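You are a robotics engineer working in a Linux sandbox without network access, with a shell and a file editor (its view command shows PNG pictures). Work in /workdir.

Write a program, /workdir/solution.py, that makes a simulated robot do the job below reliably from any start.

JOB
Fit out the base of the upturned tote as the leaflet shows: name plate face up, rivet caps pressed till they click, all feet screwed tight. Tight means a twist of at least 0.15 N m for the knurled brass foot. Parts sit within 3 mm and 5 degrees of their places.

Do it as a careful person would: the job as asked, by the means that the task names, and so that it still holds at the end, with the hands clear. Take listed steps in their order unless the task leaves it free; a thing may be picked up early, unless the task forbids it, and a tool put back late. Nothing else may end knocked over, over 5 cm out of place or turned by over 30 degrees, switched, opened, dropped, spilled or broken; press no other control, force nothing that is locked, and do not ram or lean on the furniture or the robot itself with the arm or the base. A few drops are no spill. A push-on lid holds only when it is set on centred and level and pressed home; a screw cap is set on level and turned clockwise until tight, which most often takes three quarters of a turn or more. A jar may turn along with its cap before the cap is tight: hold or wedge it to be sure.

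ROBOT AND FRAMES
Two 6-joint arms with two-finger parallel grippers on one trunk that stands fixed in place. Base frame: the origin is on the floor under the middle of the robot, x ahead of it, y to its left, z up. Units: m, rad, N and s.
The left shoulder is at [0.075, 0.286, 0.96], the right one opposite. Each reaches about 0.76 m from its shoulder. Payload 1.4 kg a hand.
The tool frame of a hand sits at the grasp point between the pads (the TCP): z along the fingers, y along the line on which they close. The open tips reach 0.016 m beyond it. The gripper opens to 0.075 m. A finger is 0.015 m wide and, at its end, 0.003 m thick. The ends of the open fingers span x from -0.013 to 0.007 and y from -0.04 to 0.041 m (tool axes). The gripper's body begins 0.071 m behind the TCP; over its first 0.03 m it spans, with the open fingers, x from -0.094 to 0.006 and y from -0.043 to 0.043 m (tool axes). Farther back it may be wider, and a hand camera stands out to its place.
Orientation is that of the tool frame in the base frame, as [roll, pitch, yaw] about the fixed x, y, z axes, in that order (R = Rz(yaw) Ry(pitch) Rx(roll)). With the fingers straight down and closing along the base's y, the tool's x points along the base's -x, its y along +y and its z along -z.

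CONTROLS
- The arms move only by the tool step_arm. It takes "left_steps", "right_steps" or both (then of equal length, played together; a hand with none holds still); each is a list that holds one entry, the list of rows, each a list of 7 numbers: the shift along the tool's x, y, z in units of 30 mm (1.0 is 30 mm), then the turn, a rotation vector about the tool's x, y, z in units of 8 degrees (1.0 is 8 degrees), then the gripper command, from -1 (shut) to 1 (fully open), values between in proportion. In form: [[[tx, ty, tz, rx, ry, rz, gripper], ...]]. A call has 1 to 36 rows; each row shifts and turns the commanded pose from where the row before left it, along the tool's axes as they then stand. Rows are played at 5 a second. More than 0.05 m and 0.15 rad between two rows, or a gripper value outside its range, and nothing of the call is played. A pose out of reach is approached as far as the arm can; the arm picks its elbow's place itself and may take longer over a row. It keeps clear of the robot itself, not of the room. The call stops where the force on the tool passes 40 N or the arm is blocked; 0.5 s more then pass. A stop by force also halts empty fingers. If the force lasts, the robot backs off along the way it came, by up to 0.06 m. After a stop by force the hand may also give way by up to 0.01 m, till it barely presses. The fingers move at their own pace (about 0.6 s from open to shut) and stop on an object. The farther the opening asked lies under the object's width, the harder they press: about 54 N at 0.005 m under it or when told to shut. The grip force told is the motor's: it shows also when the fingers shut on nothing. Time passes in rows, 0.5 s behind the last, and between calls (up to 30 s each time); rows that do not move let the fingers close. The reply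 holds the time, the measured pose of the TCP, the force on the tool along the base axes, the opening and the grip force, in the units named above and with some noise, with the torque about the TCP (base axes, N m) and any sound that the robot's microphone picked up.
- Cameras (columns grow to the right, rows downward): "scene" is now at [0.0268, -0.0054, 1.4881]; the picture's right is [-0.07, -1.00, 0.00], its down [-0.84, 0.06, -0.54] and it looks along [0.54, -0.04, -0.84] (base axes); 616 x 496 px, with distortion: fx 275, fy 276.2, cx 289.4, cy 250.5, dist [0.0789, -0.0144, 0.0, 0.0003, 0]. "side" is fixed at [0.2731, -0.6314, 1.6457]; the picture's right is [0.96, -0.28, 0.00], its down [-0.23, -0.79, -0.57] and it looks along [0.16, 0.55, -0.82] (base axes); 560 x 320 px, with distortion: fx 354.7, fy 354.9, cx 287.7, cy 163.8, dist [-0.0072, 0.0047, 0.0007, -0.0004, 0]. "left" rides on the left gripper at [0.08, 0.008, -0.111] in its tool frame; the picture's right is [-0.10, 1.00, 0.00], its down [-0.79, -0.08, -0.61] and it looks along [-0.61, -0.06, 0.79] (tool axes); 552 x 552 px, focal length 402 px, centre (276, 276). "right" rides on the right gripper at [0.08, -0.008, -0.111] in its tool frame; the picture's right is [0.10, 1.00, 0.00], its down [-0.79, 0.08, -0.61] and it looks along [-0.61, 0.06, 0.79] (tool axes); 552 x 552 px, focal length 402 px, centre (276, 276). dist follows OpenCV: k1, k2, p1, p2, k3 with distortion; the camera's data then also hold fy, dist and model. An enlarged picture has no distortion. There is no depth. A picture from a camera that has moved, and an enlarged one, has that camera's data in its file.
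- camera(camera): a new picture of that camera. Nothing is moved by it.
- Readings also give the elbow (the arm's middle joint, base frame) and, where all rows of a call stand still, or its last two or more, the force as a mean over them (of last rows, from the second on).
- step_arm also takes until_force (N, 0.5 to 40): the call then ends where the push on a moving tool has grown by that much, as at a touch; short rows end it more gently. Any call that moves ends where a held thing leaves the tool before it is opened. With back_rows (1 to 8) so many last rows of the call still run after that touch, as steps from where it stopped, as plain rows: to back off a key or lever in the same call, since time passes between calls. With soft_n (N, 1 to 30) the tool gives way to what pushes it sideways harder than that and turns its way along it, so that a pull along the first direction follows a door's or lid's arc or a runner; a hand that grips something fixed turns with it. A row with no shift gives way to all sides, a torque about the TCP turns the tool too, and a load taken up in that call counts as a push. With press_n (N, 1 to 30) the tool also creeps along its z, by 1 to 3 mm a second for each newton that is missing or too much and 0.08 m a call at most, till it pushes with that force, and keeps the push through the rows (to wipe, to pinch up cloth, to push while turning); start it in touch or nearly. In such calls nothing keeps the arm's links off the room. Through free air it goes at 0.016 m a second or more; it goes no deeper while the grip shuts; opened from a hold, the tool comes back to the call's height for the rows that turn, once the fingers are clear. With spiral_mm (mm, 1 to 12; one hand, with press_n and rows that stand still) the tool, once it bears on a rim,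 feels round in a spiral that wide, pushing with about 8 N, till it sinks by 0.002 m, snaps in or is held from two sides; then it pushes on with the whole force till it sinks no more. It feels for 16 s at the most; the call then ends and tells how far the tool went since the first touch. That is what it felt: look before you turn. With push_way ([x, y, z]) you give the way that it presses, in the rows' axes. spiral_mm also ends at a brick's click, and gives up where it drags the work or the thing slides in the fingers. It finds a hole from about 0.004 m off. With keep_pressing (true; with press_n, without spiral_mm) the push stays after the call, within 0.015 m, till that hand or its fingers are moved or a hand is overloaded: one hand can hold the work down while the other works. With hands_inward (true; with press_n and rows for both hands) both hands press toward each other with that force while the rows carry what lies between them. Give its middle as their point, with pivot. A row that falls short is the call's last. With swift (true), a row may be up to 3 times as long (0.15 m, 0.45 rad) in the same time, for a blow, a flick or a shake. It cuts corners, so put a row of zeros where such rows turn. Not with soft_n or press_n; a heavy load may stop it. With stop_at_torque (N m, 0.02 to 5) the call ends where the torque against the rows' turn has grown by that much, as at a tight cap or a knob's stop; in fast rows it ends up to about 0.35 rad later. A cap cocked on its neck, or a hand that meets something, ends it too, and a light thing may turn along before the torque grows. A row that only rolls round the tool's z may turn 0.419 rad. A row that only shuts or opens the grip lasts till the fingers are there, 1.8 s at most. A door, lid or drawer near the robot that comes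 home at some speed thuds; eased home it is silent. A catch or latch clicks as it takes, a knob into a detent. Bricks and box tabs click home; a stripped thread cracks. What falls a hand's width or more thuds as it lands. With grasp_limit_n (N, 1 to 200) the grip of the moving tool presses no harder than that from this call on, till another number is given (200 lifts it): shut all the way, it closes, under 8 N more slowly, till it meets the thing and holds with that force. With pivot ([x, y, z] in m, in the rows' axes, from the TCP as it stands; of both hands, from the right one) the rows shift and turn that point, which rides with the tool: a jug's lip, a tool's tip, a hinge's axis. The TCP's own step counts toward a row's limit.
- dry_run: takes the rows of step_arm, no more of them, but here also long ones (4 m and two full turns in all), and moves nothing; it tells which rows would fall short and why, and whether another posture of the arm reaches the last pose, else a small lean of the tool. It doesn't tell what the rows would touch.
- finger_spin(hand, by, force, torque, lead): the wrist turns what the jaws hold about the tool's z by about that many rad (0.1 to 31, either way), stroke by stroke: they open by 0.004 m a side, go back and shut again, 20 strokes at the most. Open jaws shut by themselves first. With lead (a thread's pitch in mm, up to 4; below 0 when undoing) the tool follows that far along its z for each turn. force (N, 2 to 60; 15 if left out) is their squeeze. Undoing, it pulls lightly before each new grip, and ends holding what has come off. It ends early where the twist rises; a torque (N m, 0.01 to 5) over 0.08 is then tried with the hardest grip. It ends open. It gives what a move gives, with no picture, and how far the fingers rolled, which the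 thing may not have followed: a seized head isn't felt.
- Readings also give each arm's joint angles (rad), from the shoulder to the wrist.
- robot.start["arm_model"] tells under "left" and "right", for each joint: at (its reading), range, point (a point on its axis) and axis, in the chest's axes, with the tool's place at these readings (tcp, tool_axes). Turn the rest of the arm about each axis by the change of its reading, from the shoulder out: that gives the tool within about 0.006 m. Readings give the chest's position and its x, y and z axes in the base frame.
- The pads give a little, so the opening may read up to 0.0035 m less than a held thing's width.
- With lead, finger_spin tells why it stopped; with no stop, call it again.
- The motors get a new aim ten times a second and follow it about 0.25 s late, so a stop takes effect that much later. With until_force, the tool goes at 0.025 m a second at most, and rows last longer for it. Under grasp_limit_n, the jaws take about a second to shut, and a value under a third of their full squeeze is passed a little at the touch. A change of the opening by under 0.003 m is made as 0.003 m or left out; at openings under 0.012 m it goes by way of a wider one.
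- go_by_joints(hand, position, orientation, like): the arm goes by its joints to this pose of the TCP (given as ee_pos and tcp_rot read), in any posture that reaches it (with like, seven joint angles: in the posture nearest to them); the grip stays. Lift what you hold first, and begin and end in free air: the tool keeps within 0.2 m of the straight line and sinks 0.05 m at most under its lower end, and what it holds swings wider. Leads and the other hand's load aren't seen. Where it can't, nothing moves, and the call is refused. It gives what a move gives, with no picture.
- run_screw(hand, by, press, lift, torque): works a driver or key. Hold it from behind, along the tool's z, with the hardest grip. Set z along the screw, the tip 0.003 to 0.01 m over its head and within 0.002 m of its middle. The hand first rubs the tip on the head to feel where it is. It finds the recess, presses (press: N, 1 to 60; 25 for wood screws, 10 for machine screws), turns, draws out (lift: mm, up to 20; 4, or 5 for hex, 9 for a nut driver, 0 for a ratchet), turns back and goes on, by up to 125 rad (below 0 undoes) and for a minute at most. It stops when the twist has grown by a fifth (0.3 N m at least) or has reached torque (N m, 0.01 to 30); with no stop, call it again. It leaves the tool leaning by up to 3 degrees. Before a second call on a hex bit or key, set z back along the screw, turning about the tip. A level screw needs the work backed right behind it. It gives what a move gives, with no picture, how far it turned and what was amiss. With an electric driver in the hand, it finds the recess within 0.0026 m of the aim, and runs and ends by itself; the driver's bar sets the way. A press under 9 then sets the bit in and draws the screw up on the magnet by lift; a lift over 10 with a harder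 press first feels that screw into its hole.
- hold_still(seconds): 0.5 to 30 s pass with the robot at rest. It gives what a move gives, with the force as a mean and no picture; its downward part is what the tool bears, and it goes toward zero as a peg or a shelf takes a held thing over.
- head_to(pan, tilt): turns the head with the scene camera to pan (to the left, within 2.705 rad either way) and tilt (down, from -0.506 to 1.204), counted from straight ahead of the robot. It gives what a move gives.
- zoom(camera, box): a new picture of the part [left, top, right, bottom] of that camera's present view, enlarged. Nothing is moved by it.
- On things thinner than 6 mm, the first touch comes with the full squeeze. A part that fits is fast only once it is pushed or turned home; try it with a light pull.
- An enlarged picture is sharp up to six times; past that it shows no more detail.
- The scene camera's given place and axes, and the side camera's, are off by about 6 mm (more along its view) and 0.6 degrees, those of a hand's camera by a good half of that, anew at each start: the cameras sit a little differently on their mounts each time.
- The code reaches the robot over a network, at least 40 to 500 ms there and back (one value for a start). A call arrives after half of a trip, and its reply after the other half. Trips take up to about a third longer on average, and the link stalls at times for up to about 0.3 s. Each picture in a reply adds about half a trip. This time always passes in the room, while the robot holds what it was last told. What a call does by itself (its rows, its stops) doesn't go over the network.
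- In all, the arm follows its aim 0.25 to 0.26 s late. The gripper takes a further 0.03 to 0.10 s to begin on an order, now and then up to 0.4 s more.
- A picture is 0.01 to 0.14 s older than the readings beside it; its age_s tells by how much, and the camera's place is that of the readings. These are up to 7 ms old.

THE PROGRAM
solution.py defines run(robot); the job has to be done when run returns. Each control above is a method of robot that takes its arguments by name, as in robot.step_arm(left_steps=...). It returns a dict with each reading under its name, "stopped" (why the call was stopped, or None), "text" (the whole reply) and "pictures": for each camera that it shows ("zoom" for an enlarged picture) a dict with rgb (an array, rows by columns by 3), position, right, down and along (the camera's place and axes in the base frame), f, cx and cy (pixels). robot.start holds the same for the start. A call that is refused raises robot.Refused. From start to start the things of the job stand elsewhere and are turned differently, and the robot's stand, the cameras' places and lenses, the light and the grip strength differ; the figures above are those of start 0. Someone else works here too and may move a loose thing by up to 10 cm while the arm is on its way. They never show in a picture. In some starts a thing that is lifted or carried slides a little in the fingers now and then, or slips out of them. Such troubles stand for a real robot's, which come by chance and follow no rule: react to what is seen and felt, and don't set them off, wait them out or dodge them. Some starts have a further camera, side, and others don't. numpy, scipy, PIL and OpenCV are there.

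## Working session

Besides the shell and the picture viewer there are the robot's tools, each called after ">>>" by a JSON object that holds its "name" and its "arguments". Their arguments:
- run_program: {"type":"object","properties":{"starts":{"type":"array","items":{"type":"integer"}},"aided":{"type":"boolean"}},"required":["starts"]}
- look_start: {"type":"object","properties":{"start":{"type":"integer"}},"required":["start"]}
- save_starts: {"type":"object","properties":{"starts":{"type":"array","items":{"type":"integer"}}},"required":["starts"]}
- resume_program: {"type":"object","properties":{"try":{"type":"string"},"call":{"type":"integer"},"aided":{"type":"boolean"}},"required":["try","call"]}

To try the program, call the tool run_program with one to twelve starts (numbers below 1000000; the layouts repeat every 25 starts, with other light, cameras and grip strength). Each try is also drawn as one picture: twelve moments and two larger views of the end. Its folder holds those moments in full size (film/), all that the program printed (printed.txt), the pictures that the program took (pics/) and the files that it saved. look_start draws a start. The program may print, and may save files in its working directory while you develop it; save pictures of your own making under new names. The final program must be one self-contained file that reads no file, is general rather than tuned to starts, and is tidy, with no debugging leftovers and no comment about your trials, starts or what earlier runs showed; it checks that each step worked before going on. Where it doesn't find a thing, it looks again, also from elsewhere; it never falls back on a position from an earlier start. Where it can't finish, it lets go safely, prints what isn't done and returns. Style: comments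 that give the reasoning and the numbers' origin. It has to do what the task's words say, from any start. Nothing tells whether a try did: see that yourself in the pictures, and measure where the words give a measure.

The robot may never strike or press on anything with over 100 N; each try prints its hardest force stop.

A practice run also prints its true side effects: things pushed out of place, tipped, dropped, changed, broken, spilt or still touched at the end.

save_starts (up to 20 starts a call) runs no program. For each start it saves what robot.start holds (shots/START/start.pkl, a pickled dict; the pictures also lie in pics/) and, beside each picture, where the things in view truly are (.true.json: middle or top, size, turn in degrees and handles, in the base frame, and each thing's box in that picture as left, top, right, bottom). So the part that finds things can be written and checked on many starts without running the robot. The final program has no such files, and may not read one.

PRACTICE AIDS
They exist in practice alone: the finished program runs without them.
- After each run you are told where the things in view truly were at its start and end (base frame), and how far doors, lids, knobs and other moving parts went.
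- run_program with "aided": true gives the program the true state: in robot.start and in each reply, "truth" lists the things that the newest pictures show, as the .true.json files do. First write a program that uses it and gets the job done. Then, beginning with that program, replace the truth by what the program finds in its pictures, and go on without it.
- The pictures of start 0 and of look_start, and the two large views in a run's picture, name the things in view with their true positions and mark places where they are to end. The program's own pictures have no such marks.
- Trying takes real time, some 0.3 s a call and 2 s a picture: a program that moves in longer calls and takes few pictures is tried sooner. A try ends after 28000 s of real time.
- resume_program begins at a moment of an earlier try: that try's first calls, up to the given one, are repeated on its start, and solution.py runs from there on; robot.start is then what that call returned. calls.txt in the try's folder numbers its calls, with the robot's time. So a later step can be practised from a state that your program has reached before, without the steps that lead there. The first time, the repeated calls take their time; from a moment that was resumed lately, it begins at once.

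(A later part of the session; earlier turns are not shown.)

```bash
cd /workdir && cat src/g_parts.py src/h_bench.py
```

```text
# ---------------------------------------------------------------------------------------------------------------
# The parts, and fitting their outlines to pictures
# ---------------------------------------------------------------------------------------------------------------
def ring(radius, z, x=0.0, y=0.0, n=32):
    angles = np.arange(n) * 2 * np.pi / n
    return np.c_[x + radius * np.cos(angles), y + radius * np.sin(angles), np.full(n, z)]


class Kind:
    """A kind of part. Its frame lies in the middle of its underside, with x along its length."""

    def __init__(self, name, corners, rims, colour, spread, holes=(), face=None):
        self.name = name
        self.corners = np.vstack(corners)       # their convex hull is the part's shape
        self.shown = np.vstack(face or corners)     # and this is what stands out of it in a picture
        self.half, self.height = self.corners[:, :2].max(0), self.corners[:, 2].max()
        self.band = self.corners[self.corners[:, 1] > self.half[1] - 1e-6, 2].max()    # height of its straight side
        self.rims = rims                        # circles (radius, z, x) that show while their face is toward the camera
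        self.colour, self.spread = vec(*colour), vec(*spread)   # of (blue, yellow)
        self.holes = [vec(x, 0, 0) for x in holes]
        self.round = not holes

    def likeness(self, blue, yellow):
        d = (np.stack([blue, yellow], -1) - self.colour) / self.spread
        return 1 / (1 + (d ** 2).sum(-1) ** 2)


def slab(length, width, corner, *heights):
    return [ring(corner, z, sx * (length / 2 - corner), sy * (width / 2 - corner), 16)
            for sx in (-1, 1) for sy in (-1, 1) for z in heights]


def turned(*profile):
    return [ring(radius, z, n=48) for radius, z in profile]


FOOT = Kind("foot", turned((0.011, 0), (0.011, 0.0097), (0.0092, 0.013), (0.0054, 0.0157)), [(0.004, 0, 0), (0.0108, 0, 0)],
            (-1.0, 0.19), (0.75, 0.14))
CAP = Kind("cap", turned((0.007, 0), (0.007, 0.0077), (0.005, 0.010)), [(0.005, 0.010, 0), (0.0037, 0, 0), (0.007, 0, 0)],
           (0.0, 0.0), (0.2, 0.07))
STUD = Kind("stud", turned((0.003, 0), (0.003, 0.0112), (0.002, 0.0128)), [(0.002, 0.0128, 0)], (0, 0), (1, 1))
POST = Kind("post", turned((0.0025, 0), (0.0025, 0.0074), (0.0016, 0.0091)), [(0.0016, 0.0091, 0)], (0, 0), (1, 1))
# The plate's polished sides mirror what it lies over, so only its face can be told from that.
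PLATE = Kind("plate", slab(0.082, 0.024, 0.005, 0, 0.003), [(0.0033, 0.003, x) for x in (0.031, -0.031)],
             (-0.9, 0.17), (0.55, 0.11), (0.031, -0.031), slab(0.082, 0.024, 0.005, 0.0025))
RUNNER = Kind("runner", slab(0.204, 0.026, 0.008, 0, 0.005), [(0.0037, z, x) for x in (0.086, -0.086) for z in (0, 0.005)],
              (-0.42, -0.11), (0.3, 0.07), (0.086, -0.086))


def finger_mask(view, M, width):
    """The pixels that the fingers and their rail hide. M: the tool in the camera."""
    mask = np.zeros(view.light.shape, np.uint8)
    balls = hand_hull(round(width, 3))
    solid = balls[(balls[:, 3] == 0) & (balls[:, 2] > -0.06), :3]
    for block in (solid[(solid[:, 1] > 0) & (solid[:, 2] > -0.05)], solid[(solid[:, 1] < 0) & (solid[:, 2] > -0.05)],
                  solid[solid[:, 2] < -0.05]):
        cv2.fillConvexPoly(mask, cv2.convexHull(view.pixels(apply(M, block)).round().astype(np.int32)), 1)
    return cv2.dilate(mask, np.ones((int(view.f / 130) * 2 + 1,) * 2))


def outline(kind, view, C):
    """Points (part's frame) on the part's outline and round its holes, and the way out of the part in the picture."""
    loops = [kind.shown[cv2.convexHull(view.pixels(apply(C, kind.shown)).astype(np.float32), returnPoints=False)[:, 0]]]
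    eye = inv(C)[:3, 3]
    loops += [ring(radius, z, x, n=48) for radius, z, x in kind.rims if unit(eye - (x, 0, z))[2] * (1 if z else -1) > 0.1]
    points, normals, rims = [], [], []
    for i, loop in enumerate(loops):
        loop = np.vstack([loop, loop[:1]])
        uv = view.pixels(apply(C, loop))
        steps = np.diff(uv, axis=0)
        length = np.r_[0, np.cumsum(np.linalg.norm(steps, axis=1) + 1e-9)]
        at = (np.arange(n := (24 if i else 48) if kind.round else (12 if i else 120)) + 0.5) / n * length[-1]
        k = np.searchsorted(length, at) - 1
        t = ((at - length[k]) / np.diff(length)[k])[:, None]
        depth = apply(C, loop)[:, 2:]
        t = t * depth[k] / (t * depth[k] + (1 - t) * depth[k + 1])      # even in the picture, not on the part
        across = steps[k, ::-1] * (1, -1) / np.diff(length)[k, None]
        outward = np.sign(((uv[k] - uv.mean(0)) * across).sum(1, keepdims=True)) * (-1 if i else 1)
        points.append(loop[k] * (1 - t) + loop[k + 1] * t)
        normals.append(across * outward)
        rims.append(np.full(n, i > 0))
    return np.vstack(points), np.vstack(normals), np.concatenate(rims)


def edge_profiles(kind, view, uv, normals, rims, offsets):
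    """How much each place along each normal looks like the part's edge; NaN where it is hidden."""
    grid = uv[:, None] + offsets[None, :, None] * normals[:, None]
    blur = max(1.0, view.f / 800)
    at = {d: [view.sample(image, grid + d * blur * normals[:, None]) for image in (view.blue, view.yellow, view.light)]
          for d in (-2, -0.7, 0.7, 2)}
    change = np.sqrt(sum((w * (a - b)) ** 2 for w, a, b in zip((1, 3, 1 if kind.round else 0.4), at[-0.7], at[0.7])))
    if not kind.round:                  # the round parts mirror their surroundings, so any sharp edge may be theirs
        leaving = kind.likeness(*at[-2][:2]) - kind.likeness(*at[2][:2])
        change *= np.clip(np.where(rims[:, None], np.maximum(leaving, 2 * (at[-2][2] - at[2][2])), leaving), 0, 1)
    return change + view.sample(np.where(view.hidden, np.nan, 0).astype(np.float32), grid)


def fit_outline(kind, view, T, covariance, reach):
    """Fits a part near the pose T, searching reach (m) to each side of its outline. Returns the pose, its covariance
    and the share of the visible outline that was found where it should be.

    A seventh unknown lets all edges lie up to 0.04 mm too far out or in, so that size is not trusted blindly for depth.
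    """
    C0 = inv(view.T) @ T
    root = np.diag(np.full(7, 0.00004))
    root[:6, :6] = np.linalg.cholesky(covariance + 1e-14 * np.eye(6))
    u = np.zeros(7)
    for stage, window in enumerate((reach, 0.0015, 0.0008, 0.0005)):
        C = C0 @ nudge(root @ u)
        points, normals, rims = outline(kind, view, C)
        uv, scale = view.pixels(apply(C, points)), view.f / max(C[2, 3], 0.05)
        window = max(window * scale, 2.0)
        offsets = np.linspace(-1.5, 1.5, 61) * window
        profiles = edge_profiles(kind, view, uv, normals, rims, offsets)
        shown = np.isfinite(profiles[:, 27:34]).all(1)
        profiles, expected = np.nan_to_num(profiles), np.zeros(len(uv))
        if stage == 0:                  # first the shift in the picture that suits the whole outline best
            shifts = np.array(list(itertools.product(np.linspace(-window, window, 31), repeat=2)))
            index = np.round(shifts @ normals.T / window * 20 + 30).astype(int)
            soft = np.sqrt(cv2.GaussianBlur(profiles, (7, 1), 0))
            expected = normals @ shifts[soft[np.arange(len(uv)), index].sum(1).argmax()]
            window = max(0.4 * window, 2.0)
        weighted = profiles * np.exp(-0.5 * ((offsets - expected[:, None]) / window) ** 2)
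        near_peak = np.abs(offsets - offsets[weighted.argmax(1), None])
        crest = np.where(near_peak < max(1.5, view.f / 600, 1.1 * (offsets[1] - offsets[0])), profiles, 0) ** 2
        found = (weighted.max(1) > 0.02) & shown
        if found.sum() < 10:
            return T, covariance, 0.0
        edges = uv + normals * (crest @ offsets / (crest.sum(1) + 1e-12))[:, None]

        def misses(u):
            return ((view.pixels(apply(C0 @ nudge(root @ u), points)) - edges) * normals).sum(1) + root[6] @ u * scale

        J = np.array([misses(u + 0.01 * d) - misses(u) for d in np.eye(7)]).T / 0.01
        for _ in range(6):              # Gauss-Newton with Cauchy weights; four neighbouring points count as one
            miss = misses(u)
            noise = max(0.0001 * scale, 0.3, np.median(np.abs(miss[found])))
            weights = found / (noise ** 2 + miss ** 2) / 4
            information = J.T @ (J * weights[:, None]) + np.eye(7)
            u = u - np.linalg.solve(information, J.T @ (weights * miss) + u)
    share = (found & (np.abs(misses(u)) < max(0.0004 * scale, 0.7))).sum() / max(shown.sum(), len(uv) / 3)
    return T @ nudge(root @ u), (root @ np.linalg.inv(information) @ root.T)[:6, :6], float(share)


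class Thing:
    """A part, or the tote: its pose T, and the covariance of a small motion in its own axes."""

    def __init__(self, kind, T, *doubt):
        self.kind, self.T, self.covariance = kind, T, np.zeros((6, 6))
        self.loosen(*doubt)

    def loosen(self, shift=0.0, height=0.0, tilt=0.0, spin=0.0):
        """Adds doubt: level shift, height, tilt, and spin about the vertical."""
        R = np.kron(np.eye(2), self.T[:3, :3])
        self.covariance = self.covariance + R.T @ np.diag(vec(shift, shift, height, tilt, tilt, spin) ** 2 + 1e-12) @ R

    def refine(self, view, reach, least=0.6, feature=None):
        """Takes in a picture of the thing, or of a feature (kind, pose) on it, if enough of the outline fits."""
        kind, at = feature or (self.kind, np.eye(4))
        into, back = adjoint(inv(at)), adjoint(at)
        T, covariance, share = fit_outline(kind, view, self.T @ at, into @ self.covariance @ into.T, reach)
        if share >= least:
            self.T, self.covariance = T @ inv(at), back @ covariance @ back.T
        return share >= least

    @property
    def tilt(self):
        return float(np.arccos(np.clip(self.T[2, 2], -1, 1)))

    @property
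    def middle(self):
        return apply(self.T, (0, 0, self.kind.band / 2))


# ---------------------------------------------------------------------------------------------------------------
# What stands where, and which grips and stances there are
# ---------------------------------------------------------------------------------------------------------------
def box_round(kind, T, margin=0.002):
    """The upright box round a part."""
    level = flat(0, 0, 0, heading(T))
    corners = apply(inv(level) @ T, kind.corners)
    low, high = corners.min(0), corners.max(0)
    return box(level @ frame(p=(low + high) / 2), (high - low)[:2] / 2 + margin, low[2] - 0.01, high[2] + margin / 2)


def balls_round(kind, T):
    """Balls that cover a part."""
    reach = kind.half[0] - kind.half[1]
    centres = [(x, 0, kind.height / 2) for x in np.linspace(-reach, reach, 1 + int(reach / 0.008))]
    return np.c_[apply(T, centres), np.full(len(centres), kind.half[1] + 0.001)]


class Bench:
    def __init__(self):
        self.board = None               # level frame, x along the board's length
        self.tote = None                # a Thing
        self.loose = []                 # Things
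        self.fitted = []                # (kind, pose on the tote)

    def inside_board(self, p):
        """How far a point lies inside the board's edge."""
        return float((BOARD_HALF - np.abs(apply(inv(self.board), p)[:2])).min())

    def pins(self):
        return [(STUD, frame(p=p)) for p in STUDS] + [(POST, frame(p=p)) for p in POSTS]

    def landmarks(self):
        """The round things on the tote: its bare pins, and the caps and feet on the others."""
        covers = [(kind, at) for kind, at in self.fitted if kind.round]
        return covers + [pin for pin in self.pins() if all(norm((pin[1] - at)[:2, 3]) > 0.01 for _, at in covers)]

    def tote_boxes(self, T):
        return ([box(T, PLINTH_HALF + 0.002, 0.7, 0.78), box(T, TOTE_HALF + (0.002, 0.004), 0.7, T[2, 3])]
                + [box_round(kind, T @ at, 0.001) for kind, at in self.pins() + self.fitted])

    def boxes(self, without=None, tote=None):
        if self.tote is None:           # till the bench has been seen, nothing on it is taken to be higher than the tote
            return FENCE + [box(flat(0.5, 0, 0, 0), (1, 1), 0.5, TOTE_Z + 0.02)]
        return (FENCE + self.tote_boxes(self.tote.T if tote is None else tote)
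                + [box(flat(0.5, 0, 0, 0), (1, 1), 0.5, TABLE_Z), box(self.board, BOARD_HALF, 0.5, BOARD_Z)]
                + [box(self.board @ frame(p=(x, y, 0)), half, 0.7, top) for x, y, half, top in FIXTURES]
                + [box_round(part.kind, part.T) for part in self.loose if part is not without])


HOVER = 0.028                           # every grip and every placing is come down to from this much higher
CLEAR = 0.005                           # between each open finger and the part
LEANS = rad(np.arange(-30, 46, 5))      # beyond these the finger rail or the camera would touch what the part lies on
YAWS = rad(np.arange(-180, 180, 10))


def opening(kind):
    return 2 * (kind.half[1] + CLEAR)


def lean_cost(lean):
    """Leaning costs a little, and more once the camera's view gets too flat to show distance well."""
    return 0.3 * abs(lean) + 4 * max(0.0, lean - rad(25)) ** 2 + 4 * max(0.0, -lean - rad(20)) ** 2


def lean_in_hand(H):
    """The lean that the hand must have for a part that lies at H in it to be upright."""
    return float(np.arctan2(-H[0, 2], -H[2, 2]))


def lowest(kind, T):
    return float(apply(T, kind.corners)[:, 2].min())


def round_grip(kind, T, R):
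    """Where a hand turned as R grips a round part at T: with the part's straight side as far inside the pads as can be,
    while the fingertips stay 1.5 mm off the floor and would not keep the part from being stood on its underside."""
    middle = apply(T, (0, 0, kind.band / 2))
    x, deep = np.meshgrid(np.arange(-0.005, 0.0061, 0.00025), np.arange(0.0005, 0.0051, 0.00025))
    limits = [(-R[2], middle[2] - lowest(kind, T) - 0.0015)]
    if -0.4 < T[2, 2] < 0.9:
        limits.append((-R.T @ T[:3, 2], kind.band / 2 + 0.0015))
    beyond = np.max([(side - x) * down[0] + deep * down[2] - room for down, room in limits for side in (-0.006, 0.007)], 0)
    best = np.argmax(np.minimum(0.007 - x, x + 0.006) * deep - np.maximum(beyond, 0))
    return frame(R, middle - R @ vec(x.flat[best], 0, TIP_Z - deep.flat[best]))


def slab_grip(kind, R, offset, under):
    """The tool in the frame of a plate or runner: its higher fingertip reaches that far under the underside."""
    corner = vec(np.interp(-R[2, 0], (-0.25, 0.25), (-0.006, 0.007)), 0, TIP_Z)
    dip = min((R @ vec(x, 0, TIP_Z))[2] for x in (-0.006, 0.007))
    p = vec(offset, 0, 0) - R @ corner
    return frame(R, (p[0], p[1], -under - dip - kind.half[1] * abs(R[2, 1])))


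def strain(arm, P, width, boxes):
    """The cost of working at the tool pose P, come down to from above: infinite if out of reach or room, else it grows
    with a nearly straight elbow, a joint near its end, and things close by. The fingertips may brush what is below."""
    q = arm.solve(P, margin=0.06)
    if q is None or gap(arm_hull(arm, q, width, caution=0.06) + (0, 0, 0.0015, 0), boxes) < 0:
        return np.inf
    over = arm.solve(shifted(P, HOVER * UP), q)
    if over is None:
        return np.inf
    to_end = np.minimum(q - arm.limits[0], arm.limits[1] - q)[[3, 4, 5]].min()
    return (1.5 * max(0.0, 0.95 - min(q[2], over[2])) + 2 * max(0.0, 0.25 - to_end)
            + 0.4 * (gap(arm_hull(arm, q, width, caution=0.15), boxes) < 0))


def cheapest(options, cost):
    """(total cost, option) of the best of the options (own cost, option), or (inf, None)."""
    best = (np.inf, None)
    for own, option in sorted(options, key=lambda entry: entry[0]):
        if own >= best[0]:
            break
        total = own + cost(*option)
        if total < best[0]:
            best = (total, option)
    return best


def on_floor(kind, P, floor):
    """The tool pose P, raised if need be for the open fingertips to stay 1 mm over the floor; and by how much."""
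    reach = opening(kind) / 2 + 0.003
    short = max(0.0, floor + 0.001 - apply(P, [(x, y, TIP_Z) for x in (-0.006, 0.007) for y in (-reach, reach)])[:, 2].min())
    return shifted(P, short * UP), short


def seat_stance(arm, kind, H, seat, tote, boxes):
    """(cost, pose on the tote) for setting a part that lies at H in the hand onto its seat, turned as is easiest."""
    if abs(lean_in_hand(H)) > rad(48):
        return np.inf, None
    turns = YAWS if kind.round else (0.0, np.pi)
    rolls = (0.0,) if kind.round else rad([0, -5, 5])       # the holes are wide enough for a slab to go on a little askew

    def cost(S):
        P, short = on_floor(kind, tote @ S @ inv(H), tote[2, 3])
        return np.inf if short > 0.0065 else 60 * short + strain(arm, P, opening(kind), boxes)

    total, option = cheapest([(3 * abs(roll), (seat @ frame(rot_z(turn) @ rot([roll, 0, 0])),))
                              for turn in turns for roll in rolls], cost)
    return total + lean_cost(lean_in_hand(H)), option and option[0]


def grips(kind, T):
    """(cost, grip) of the ways to take a part that lies at T. A grip gives the tool's pose for the part's pose."""
    if kind.round:
        for yaw, lean in itertools.product(YAWS, LEANS):
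            R = attitude(yaw, lean)
            askew = abs(R[:, 1] @ T[:3, 2])         # the pads want the part's axis square to their closing line
            if askew < 0.1 or abs(T[2, 2]) > 0.7:
                yield lean_cost(lean) + 2 * askew, functools.partial(round_grip, kind, R=R)
        return
    under = np.clip(lowest(kind, T) - BOARD_Z - 0.0007, -0.0007, 0.001)
    for back, lean, tilt in itertools.product((0, np.pi), LEANS, rad([0, -5, 5, -10, 10] if under > 0 else [0])):
        for offset in (0.0, 0.03, -0.03, 0.07, -0.07) if kind is RUNNER else (0.0,):
            G = slab_grip(kind, attitude(back, lean, tilt), offset, under)
            yield lean_cost(lean) + 4 * abs(tilt) + 150 * offset ** 2, lambda T, G=G: T @ G


def plan_grip(arms, kind, T, boxes_for, onward):
    """(cost, (arm, grip)) of the best way to take a part; onward(arm, H) is the cost of going on from there."""
    def cost(arm, grip):
        P = grip(T)
        own = strain(arm, P, opening(kind), boxes_for[arm])
        return own + onward(arm, inv(P) @ T) if np.isfinite(own) else own

    near = [arm for arm in arms if norm((T[:3, 3] - arm.base)[:2]) < 0.67 + kind.half[0]]
    return cheapest([(own, (arm, grip)) for own, grip in grips(kind, T) for arm in near], cost)
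```

```bash
cd /workdir && cat src/i_hands.py src/i_survey.py src/j_work.py
```

```text
# ---------------------------------------------------------------------------------------------------------------
# Moving and looking with one arm at a time
# ---------------------------------------------------------------------------------------------------------------
# Drawn back beside the trunk, out of the other arm's way and out of the scene camera's view of the bench.
PARKED = {"left": vec(0.2, -0.25, 1.93, 1.46, 1.57, 0.2), "right": vec(-0.6, -0.25, 1.93, 1.46, 1.57, -0.6)}
FINGERTIPS = [vec(0, 0, TIP_Z)]
STILL = np.eye(4)


class Hands(Rig):
    def __init__(self, robot):
        super().__init__(robot)
        self.bench = Bench()
        self.held = None                # the part in the working hand, with its pose in the tool's frame when gripped
        self.H = None                   # its pose there when last seen
        self.last_eye = None            # the arm and camera pose from which the tote was last seen

    def obstacles(self, arm, without=None, tote=None):
        other = next(a for a in self.arms.values() if a is not arm)
        balls = arm_hull(other, PARKED[other.hand], JAW_OPEN)[:-4]
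        low, high = (balls[:, :3] - balls[:, 3:]).min(0), (balls[:, :3] + balls[:, 3:]).max(0)
        return self.bench.boxes(without, tote) + [box(frame(p=(low + high) / 2), (high - low) / 2, low[2], high[2])]

    def move(self, arm, path, **options):
        """Takes the tool through true poses, the first of which is where it is. Returns why it stopped, or None."""
        self.ease_off(arm)
        q, poses = arm.q, []
        for T in path:
            q = arm.solve(T, q, margin=-0.12)
            if q is None:
                raise Trouble("a pose is out of reach")
            poses.append(arm.chain(q)[0])
        return self.play(arm, poses, **options)

    def go(self, arm, path, **options):
        stopped = self.move(arm, path, **options)
        if stopped:
            raise Trouble(f"a move was stopped: {stopped}")

    def rise(self, arm, height=HOVER):
        self.go(arm, line(arm.tool, shifted(arm.tool, height * UP), 0.01))

    def travel(self, arm, q, without=None):
        for other in self.arms.values():
            if other is not arm and np.abs(other.q - PARKED[other.hand]).max() > 0.2 and q is not PARKED[arm.hand]:
                self.park(other)
        load = [balls_round(self.held.kind, self.H)] if self.held else []
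        path = plan_route(arm, q, self.obstacles(arm, without), arm.width, load)
        if path is None:
            raise Trouble("there is no free way")
        stopped = self.play(arm, [arm.chain(q)[0] for q in path])
        if stopped:
            raise Trouble(f"the way was cut short: {stopped}")

    def park(self, arm):
        self.travel(arm, PARKED[arm.hand])

    def reach_for(self, arm, P, without=None):
        q = arm.solve(P, margin=0.02)
        if q is None:
            raise Trouble("a pose is out of reach")
        self.travel(arm, q, without)
        self.settle(arm, P, 0.002)

    def settle(self, arm, P, tolerance=0.0006, points=FINGERTIPS):
        """Adds what is missing to the command until the points (tool's frame) lie as they do at P. Friction makes the
        joints overshoot in turn, so after the first round the orientation is left alone unless it matters."""
        for i in range(6):
            now = arm.tool
            miss = apply(P, points) - apply(now, points)
            askew = norm(rotvec(now[:3, :3].T @ P[:3, :3]))
            if np.linalg.norm(miss, axis=1).max() < tolerance and askew < 0.02:
                return
            whole = i == 0 or askew > 0.015 or np.ptp(miss, axis=0).max() > tolerance
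            self.go(arm, line(now, P if whole else shifted(now, miss.mean(0)), 0.01))

    def jaws(self, arm, width, **options):
        self.play(arm, [STILL] * 3, [width] * 2, **options)

    def bear(self, arm, steps, **options):
        """Plays steps (tool pose, downward force on the held part). The soft joints would turn a plain push downward
        into a slide sideways, so each joint is told just what it will give under that force. Ease off afterwards."""
        path = [arm.chain(arm.q if arm.command is None else arm.command)[0]]
        for P, force in steps:
            q = arm.solve(P, arm.q, margin=-0.12)
            if q is None:
                raise Trouble("a pose is out of reach")
            arm.command = q + arm.give(q, (P @ self.H)[:3, 3], -force * UP)
            path += line(path[-1], arm.chain(arm.command)[0], 0.015, 0.1)[1:]
        stopped = self.play(arm, path, **options)
        if stopped:
            arm.command = None          # a stop sets the command back to where the arm is
        return stopped

    def ease_off(self, arm):
        if arm.command is not None:
            self.bear(arm, [(arm.tool, 0.0)])
            arm.command = None

    def look_at(self, arm, kind, T, margin):
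        """A picture from the hand, enlarged round a part if that is small and wholly in view."""
        camera = arm.tool @ arm.camera_in_tool
        X = apply(inv(camera) @ T, (0, 0, kind.height / 2))
        focal, size = arm.lens
        uv, half = X[:2] / X[2] * focal + size / 2, max(size / 12, (kind.half[0] + margin) * focal / X[2])
        if not kind.round or np.abs(uv - size / 2).max() > size / 2 or half > size / 3:
            return self.look(arm.hand)
        uv = np.clip(uv, half, size - half)
        return self.look(arm.hand, [*(uv - half), *(uv + half)])

    def see_held(self, arm, view=None):
        """Measures how the part lies in the hand. Each picture is weighed against how it was gripped, not against the
        pictures before, which all err alike. If it is not there, it has slid or swung round the pads."""
        part, kind = self.held, self.held.kind
        if not -0.0045 < arm.width - 2 * kind.half[1] < 0.004:
            raise Trouble(f"the {kind.name} is not in the hand")
        view = view if view and not kind.round else self.look_at(arm, kind, arm.tool @ self.H, 0.010)
        tool = view.T @ inv(arm.camera_in_tool)
        T, covariance, share = fit_outline(kind, view, tool @ part.T, part.covariance, 0.002)
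        if share < 0.8:
            loose = Thing(kind, part.T, 0.003, 0.003, 0.05, 0.05)
            pads = frame(p=(0, 0, TIP_Z - 0.002))
            fits = [fit_outline(kind, view, tool @ pads @ frame(rot([0, swing, 0])) @ inv(pads) @ self.H, loose.covariance, 0.006)
                    for swing in (0, 0.1, -0.1, 0.2, -0.2, 0.35, -0.35)]
            best = max(fits, key=lambda fit: fit[2])
            if best[2] > share + 0.1:
                T, covariance, share = best
                part.T, part.covariance = inv(tool) @ T, covariance
                part.loosen(0.0005, 0.0005, 0.02, 0.02)
        if share < 0.5:
            raise Trouble(f"the {kind.name} cannot be made out in the hand")
        self.H = inv(tool) @ T
        self.note("held", round(share, 2), self.H[:3, 3], round(np.degrees(lean_in_hand(self.H)), 1))

    def see_tote(self, arm):
        """Measures the tote as the arm finds it from where it stands now: by its seam, then by each pin or fitted part.
        What was seen from close by before still counts; what is left of the arm's error grows with the way since."""
        view, tote = self.look(arm.hand), self.bench.tote
        way = 1.0 if not self.last_eye or self.last_eye[0] is not arm else norm(view.T[:3, 3] - self.last_eye[1][:3, 3])
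        self.last_eye = arm, view.T
        if way > 0.05:
            tote = self.bench.tote = Thing(None, flat(*tote.T[:2, 3], TOTE_Z, heading(tote.T)), 0.002, 0.0008, 0.004, 0.012)
        else:
            tote.loosen(0.0004 + 0.015 * way, 0.0003 + 0.01 * way, 0.002, 0.002)
        bare = view.hidden.copy()
        if self.held:
            corners = view.project(apply(arm.tool @ self.H, self.held.kind.corners))
            cv2.fillConvexPoly(view.hidden, cv2.convexHull(corners.round().astype(np.int32)), 1)
        seam = SEAM.fit(view, inv(view.T) @ tote.T)
        if seam:
            into_camera = adjoint(seam[0])
            information = into_camera.T @ seam[1] @ into_camera
            tote.covariance = np.linalg.inv(np.linalg.inv(tote.covariance) + information)
            tote.T = tote.T @ nudge(tote.covariance @ information @ unnudge(inv(tote.T) @ view.T @ seam[0]))
        marks = sorted(self.bench.landmarks(), key=lambda mark: norm((tote.T @ mark[1])[:3, 3] - view.T[:3, 3]))
        found = sum(tote.refine(view, 0.002 + 0.002 * (not seam and way > 0.05), 0.75, mark) for mark in marks)
        view.hidden = bare
        self.note('tote', seam and seam[2], int(found), np.sqrt(np.diag(tote.covariance)))
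        if not seam and not found and way > 0.05:
            raise Trouble("the tote is not where it was")
        return view


# ---------------------------------------------------------------------------------------------------------------
# Finding the bench, and calibrating on it
# ---------------------------------------------------------------------------------------------------------------
def corners_of(T, half):
    return apply(T, [(x * half[0], y * half[1], 0) for x in (-1, 1) for y in (-1, 1)])


class Survey(Hands):
    def enlarge(self, whole, points):
        """An enlarged picture from the scene camera round some points. Whole is its plain picture."""
        uv, size = whole.project(points), vec(*whole.light.shape[::-1])
        return self.look("scene", [*np.clip(uv.min(0), 0, size - 20), *np.clip(uv.max(0), 20, size)])

    def learn_cast(self, camera, view):
        """The mat's colour, against what it is without a cast."""
        grid = np.stack(np.meshgrid(np.arange(-0.33, 0.33, 0.01), np.arange(-0.12, 0.12, 0.01), [0.0]), -1)[:, :, 0]
        uv = view.project(apply(self.calibration.place(0), grid))
        blue, yellow, hidden = (view.sample(image.astype(np.float32), uv) for image in (view.blue, view.yellow, view.hidden))
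        shown = hidden == 0
        if camera not in self.casts and shown.sum() > 100:
            mat = shown & (blue > np.percentile(blue[shown], 85) - 0.12)
            self.casts[camera] = np.median(blue[mat]) - 0.25, np.median(yellow[mat]) - 0.04
            view.balance(self.casts[camera])

    def take_places(self):
        self.bench.board, self.bench.tote = self.calibration.place(0), Thing(None, self.calibration.place(1))

    def find_bench(self):
        """Finds the mat and the tote with the scene camera: first as patches of colour, then by their edges."""
        calibration = self.calibration
        for arm in self.arms.values():
            self.park(arm)
        for pan, tilt in ((-0.1, 1.0), (0.1, 1.1), (-0.25, 0.9)):
            self.call("head_to", pan=pan, tilt=tilt)
            whole = self.look("scene")
            _, mat = best_rectangles(whole, np.clip(whole.blue, -0.4, 0.1), BOARD_Z, MAT_HALF, 0.004)[0]
            calibration.places[0] = mat[0, 3], mat[1, 3], heading(mat)
            self.learn_cast("scene", whole)
            # The leather's patch takes in the tote's upper band, and so is centred 11 mm under the face.
            _, tote = best_rectangles(whole, np.clip(-whole.blue, 0.55, 0.8), TOTE_Z - 0.011, TOTE_HALF + 0.003, 0.003)[0]
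            calibration.places[1] = tote[0, 3], tote[1, 3], heading(tote)
            calibration.views = []
            calibration.measure(self.enlarge(whole, corners_of(mat, MAT_HALF + 0.03)), 0.02, 0)
            calibration.measure(self.enlarge(whole, corners_of(tote, TOTE_HALF + 0.03)), 0, 0.012)
            self.note("bench", [(fit[0], fit[3]) for view in calibration.views for fit in view.fits], calibration.places.copy())
            if all(view.fits and view.fits[0][3] >= 3 for view in calibration.views):
                calibration.update()
                return self.take_places()
        raise Trouble("the board or the tote cannot be found")

    def viewpoints(self, arm):
        """Stances well clear of everything, each with what its views of the mat and the seam would tell of the arm."""
        template, boxes, tote = self.look(arm.hand), self.obstacles(arm), self.bench.tote.T
        shown = 1 - template.hidden.astype(np.float32)
        draw, options = np.random.default_rng(0).uniform, []
        for _ in range(700):
            radius, inward, z, yaw, lean = draw((0.18, -0.3, 0.83, -1.6, -0.45), (0.56, 1.1, 1.06, 1.6, 0.6))
            azimuth = -np.sign(arm.base[1]) * inward
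            P = frame(attitude(azimuth + yaw, lean), (*(arm.base[:2] + radius * rot_z(azimuth)[:2, 0]), z))
            q = arm.solve(P, margin=0.15)
            if q is None or gap(arm_hull(arm, q, JAW_OPEN), boxes) < 0.05:
                continue
            camera = P @ arm.camera_in_tool
            eye, J, told = camera[:3, 3], Calibration.sensitivity(stance_at(arm, q), camera), []

            def on_tote(points, z):
                through = eye + (points - eye) * (z - eye[2]) / np.minimum(points[:, 2:] - eye[2], -1e-3)
                return (np.abs(apply(inv(tote), through)[:, :2]) < TOTE_HALF + 0.01).all(1)

            for i, target in enumerate(Calibration.TARGETS):
                points = apply(self.calibration.place(i), target.points[:, 1:])
                X = apply(inv(camera), points)
                seen = template.sample(shown, template.pixels(X)[None])[0] > 0.5
                seen &= eye[2] - points[:, 2] > 0.5 * np.linalg.norm(X, axis=1)
                if target is MAT:
                    seen &= ~(on_tote(points, 0.8) | on_tote(points, TOTE_Z))
                marks = np.c_[target.points[:, 0], X[:, :2] / X[:, 2:]][seen]
                told.append(J.T @ target.information(marks, inv(camera) @ self.calibration.place(i), template.f) @ J)
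            tips = apply(P, [TIP_CORNER + (0, y, 0) for y in (-0.05, 0.05)])
            ground = eye + (tips - eye) * (eye[2] - TABLE_Z) / np.maximum(eye[2] - tips[:, 2:], 1e-3)
            on_wood = [self.bench.inside_board(p) < -0.02 and 0.25 < p[0] < 0.7 and -0.6 < p[1] < 0.4 for p in ground]
            if (on_tote(tips, TOTE_Z) | on_wood).all():
                told[1] += np.diag([0] * 10 + [1e7] * 3 + [0] * 3)      # the fingertips will show, to 0.3 mm
            options.append((q, told[0], told[0] + told[1]))
        return options

    def calibrate(self, arm):
        """Looks from eight stances or more, each time from the one that tells most. The first three go by the mat alone,
        since the tote has a second seam 2 cm under the first, which an arm that is 5 degrees off would mistake for it."""
        calibration, options = self.calibration, self.viewpoints(arm)
        columns = calibration.COLUMNS[arm.hand]
        self.jaws(arm, JAW_OPEN)
        for k in range(14):
            doubt = calibration.covariance[columns, columns]
            gains = [np.linalg.slogdet(np.eye(16) + doubt @ option[1 if k < 3 else 2])[1] for option in options]
            try:
                self.travel(arm, options.pop(int(np.argmax(gains)))[0])
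            except Trouble:
                continue
            self.call("hold_still", seconds=0.5)
            view = self.look(arm.hand)
            self.learn_cast(arm.hand, view)
            rays = fingertips(view, inv(arm.camera_in_tool), arm.width)
            if rays is not None:
                calibration.tips.append((arm, arm.width, rays))
            calibration.measure(view, *((0.025, 0) if k < 3 else (0.02, 0.01)))
            calibration.update()
            self.note("view", k, [(fit[0], fit[3]) for fit in view.fits], rays is not None, round(max(gains), 1))
            if k >= 7 and any(tip[0] is arm for tip in calibration.tips):
                break
        for reach in (0.008, 0.004):
            for view in calibration.views:
                calibration.measure(view, reach * 1.5, reach)
            calibration.update()
        self.take_places()


# ---------------------------------------------------------------------------------------------------------------
# The handwork
# ---------------------------------------------------------------------------------------------------------------
HOLD_N = 40
TWIST_N = 28                            # the pads slip on a foot's rim at about 0.011 m times this: twice what is asked
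FOOT_TIGHT = 0.005                      # a foot's underside over the leather when it is down on its runner


class Work(Survey):
    def pick(self, arm, part, grip):
        kind = part.kind
        self.jaws(arm, opening(kind))
        self.reach_for(arm, shifted(grip(part.T), HOVER * UP))
        part.loosen(0.002, 0.0007, 0.005, 0.0 if kind.round else 0.01)
        if not part.refine(self.look_at(arm, kind, part.T, 0.012), 0.006):
            raise Trouble(f"the {kind.name} is not where it was")
        if not np.isfinite(strain(arm, grip(part.T), opening(kind) - 0.003, self.obstacles(arm, part))):
            raise Trouble(f"the {kind.name} needs another grip")
        for height in (HOVER / 2, 0.0):
            self.settle(arm, shifted(grip(part.T), height * UP), 0.001)
            part.loosen(0.0003, 0.0003)
            part.refine(self.look_at(arm, kind, part.T, 0.008), 0.002)
        self.settle(arm, grip(part.T), 0.0008)
        self.jaws(arm, 0.0, grasp_limit_n=HOLD_N)
        self.bench.loose.remove(part)
        part.loosen(0.0004, 0.0003, 0.015, 0.0 if kind.round else 0.015)
        self.H = inv(arm.tool) @ part.T
        self.H[1, 3] -= apply(self.H, (0.0 if kind.round else inv(self.H)[0, 3], 0, kind.band / 2))[1]    # the pads centre it
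        self.held, part.T = part, self.H
        self.rise(arm)
        self.see_held(arm)

    def release(self, arm):
        self.ease_off(arm)
        self.jaws(arm, opening(self.held.kind))
        part, self.held = self.held, None
        part.T = arm.tool @ self.H
        return part

    def put_down(self, arm, S):
        """Sets the held part down at S."""
        kind = self.held.kind
        self.reach_for(arm, shifted(S @ inv(self.H), HOVER * UP))
        self.see_held(arm)
        self.settle(arm, on_floor(kind, S @ inv(self.H), BOARD_Z)[0], 0.001)
        part = self.release(arm)
        self.bench.loose.append(part)
        self.rise(arm)

    def holes(self, arm, S):
        """Where the held part's holes are on the tote: sideways from their places at S, and over the leather."""
        holes = self.held.kind.holes or [np.zeros(3)]
        return apply(inv(self.bench.tote.T) @ arm.tool @ self.H, holes) - apply(S, holes) * (1, 1, 0)

    def pose_for(self, S, aims, height):
        """The tool's pose that puts the held part's holes at aims from their places at S, at that height."""
        turn = 0.0 if len(aims) == 1 else (aims[0] - aims[1]) @ S[:2, 1] / (2 * self.held.kind.holes[0][0])
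        return self.bench.tote.T @ frame(rot_z(turn) @ S[:3, :3], (*(S[:2, 3] + aims.mean(0)), height)) @ inv(self.H)

    def set_on(self, arm, S):
        """Lets the held part down on its pins toward S, its pose on the tote.

        Friction scatters the hand by 0.7 mm, and the camera may misjudge the part by 2 mm along its line of sight, while
        a pin's tip finds a hole from 1.4 mm. So the part is dabbed down lightly, each time at the likeliest place left.
        """
        kind = self.held.kind
        tips = (POST if kind in (PLATE, CAP) else STUD).height
        points = apply(self.H, kind.holes or [np.zeros(3)])
        self.reach_for(arm, shifted(self.bench.tote.T @ S @ inv(self.H), HOVER * UP))
        view = self.see_tote(arm)
        self.see_held(arm, view)
        sight = self.bench.tote.T[:3, :2].T @ unit(apply(arm.tool, self.H[:3, 3]) - view.T[:3, 3])
        draw = np.random.default_rng(0).normal
        places = draw(size=(500, 1, 1)) * 0.0022 * sight + draw(size=(500, 1, 2)) * 0.0005
        places = places + draw(size=(500, len(points), 1)) * 0.0005 * S[:2, 1]

        def finds(misses):
            return 0.9 / (1 + (np.linalg.norm(misses, axis=-1) / 0.0014) ** 4)

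        chance, overlap = np.ones(len(places)), finds(places[:, None] - places).prod(2)
        for _ in range(14):
            aims = places[np.argmax(overlap @ chance)]
            for _ in range(2):
                self.settle(arm, self.pose_for(S, aims, tips + 0.0035), 0.0008, points)
                self.see_held(arm, self.see_tote(arm))
                if np.linalg.norm(self.holes(arm, S)[:, :2] - aims, axis=1).max() < 0.0013:
                    break
            self.note("aim", aims, "over", self.holes(arm, S))
            touch = self.pose_for(S, aims, tips - 0.0005)
            self.bear(arm, [(shifted(touch, 0.002 * UP), 0), (touch, 0), (touch, 2.5), (touch, 5), (touch, 5)])
            self.see_held(arm, self.see_tote(arm))
            holes = self.holes(arm, S)
            self.note("dab", holes)
            caught = holes[:, 2] < tips - 0.0022
            if caught.all():
                return
            found = finds(holes[:, :2] - places)
            chance *= np.where(caught, found, 1 - found).prod(1)
            self.rise(arm, tips + 0.005 - holes[:, 2].min())
        raise Trouble(f"the {kind.name} does not go on")

    def sink(self, arm, S, force):
        """Bears on the part, which is on its pins, till it sinks no more."""
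        for _ in range(4):
            holes = self.holes(arm, S)
            self.bear(arm, [(self.pose_for(S, holes[:, :2], max(holes[:, 2].mean() - 0.002, S[2, 3])), force)] * 2)
            self.note("sink", self.holes(arm, S))
            if holes[:, 2].mean() - self.holes(arm, S)[:, 2].mean() < 0.0005:
                return

    def note(self, *words):
        pass
```

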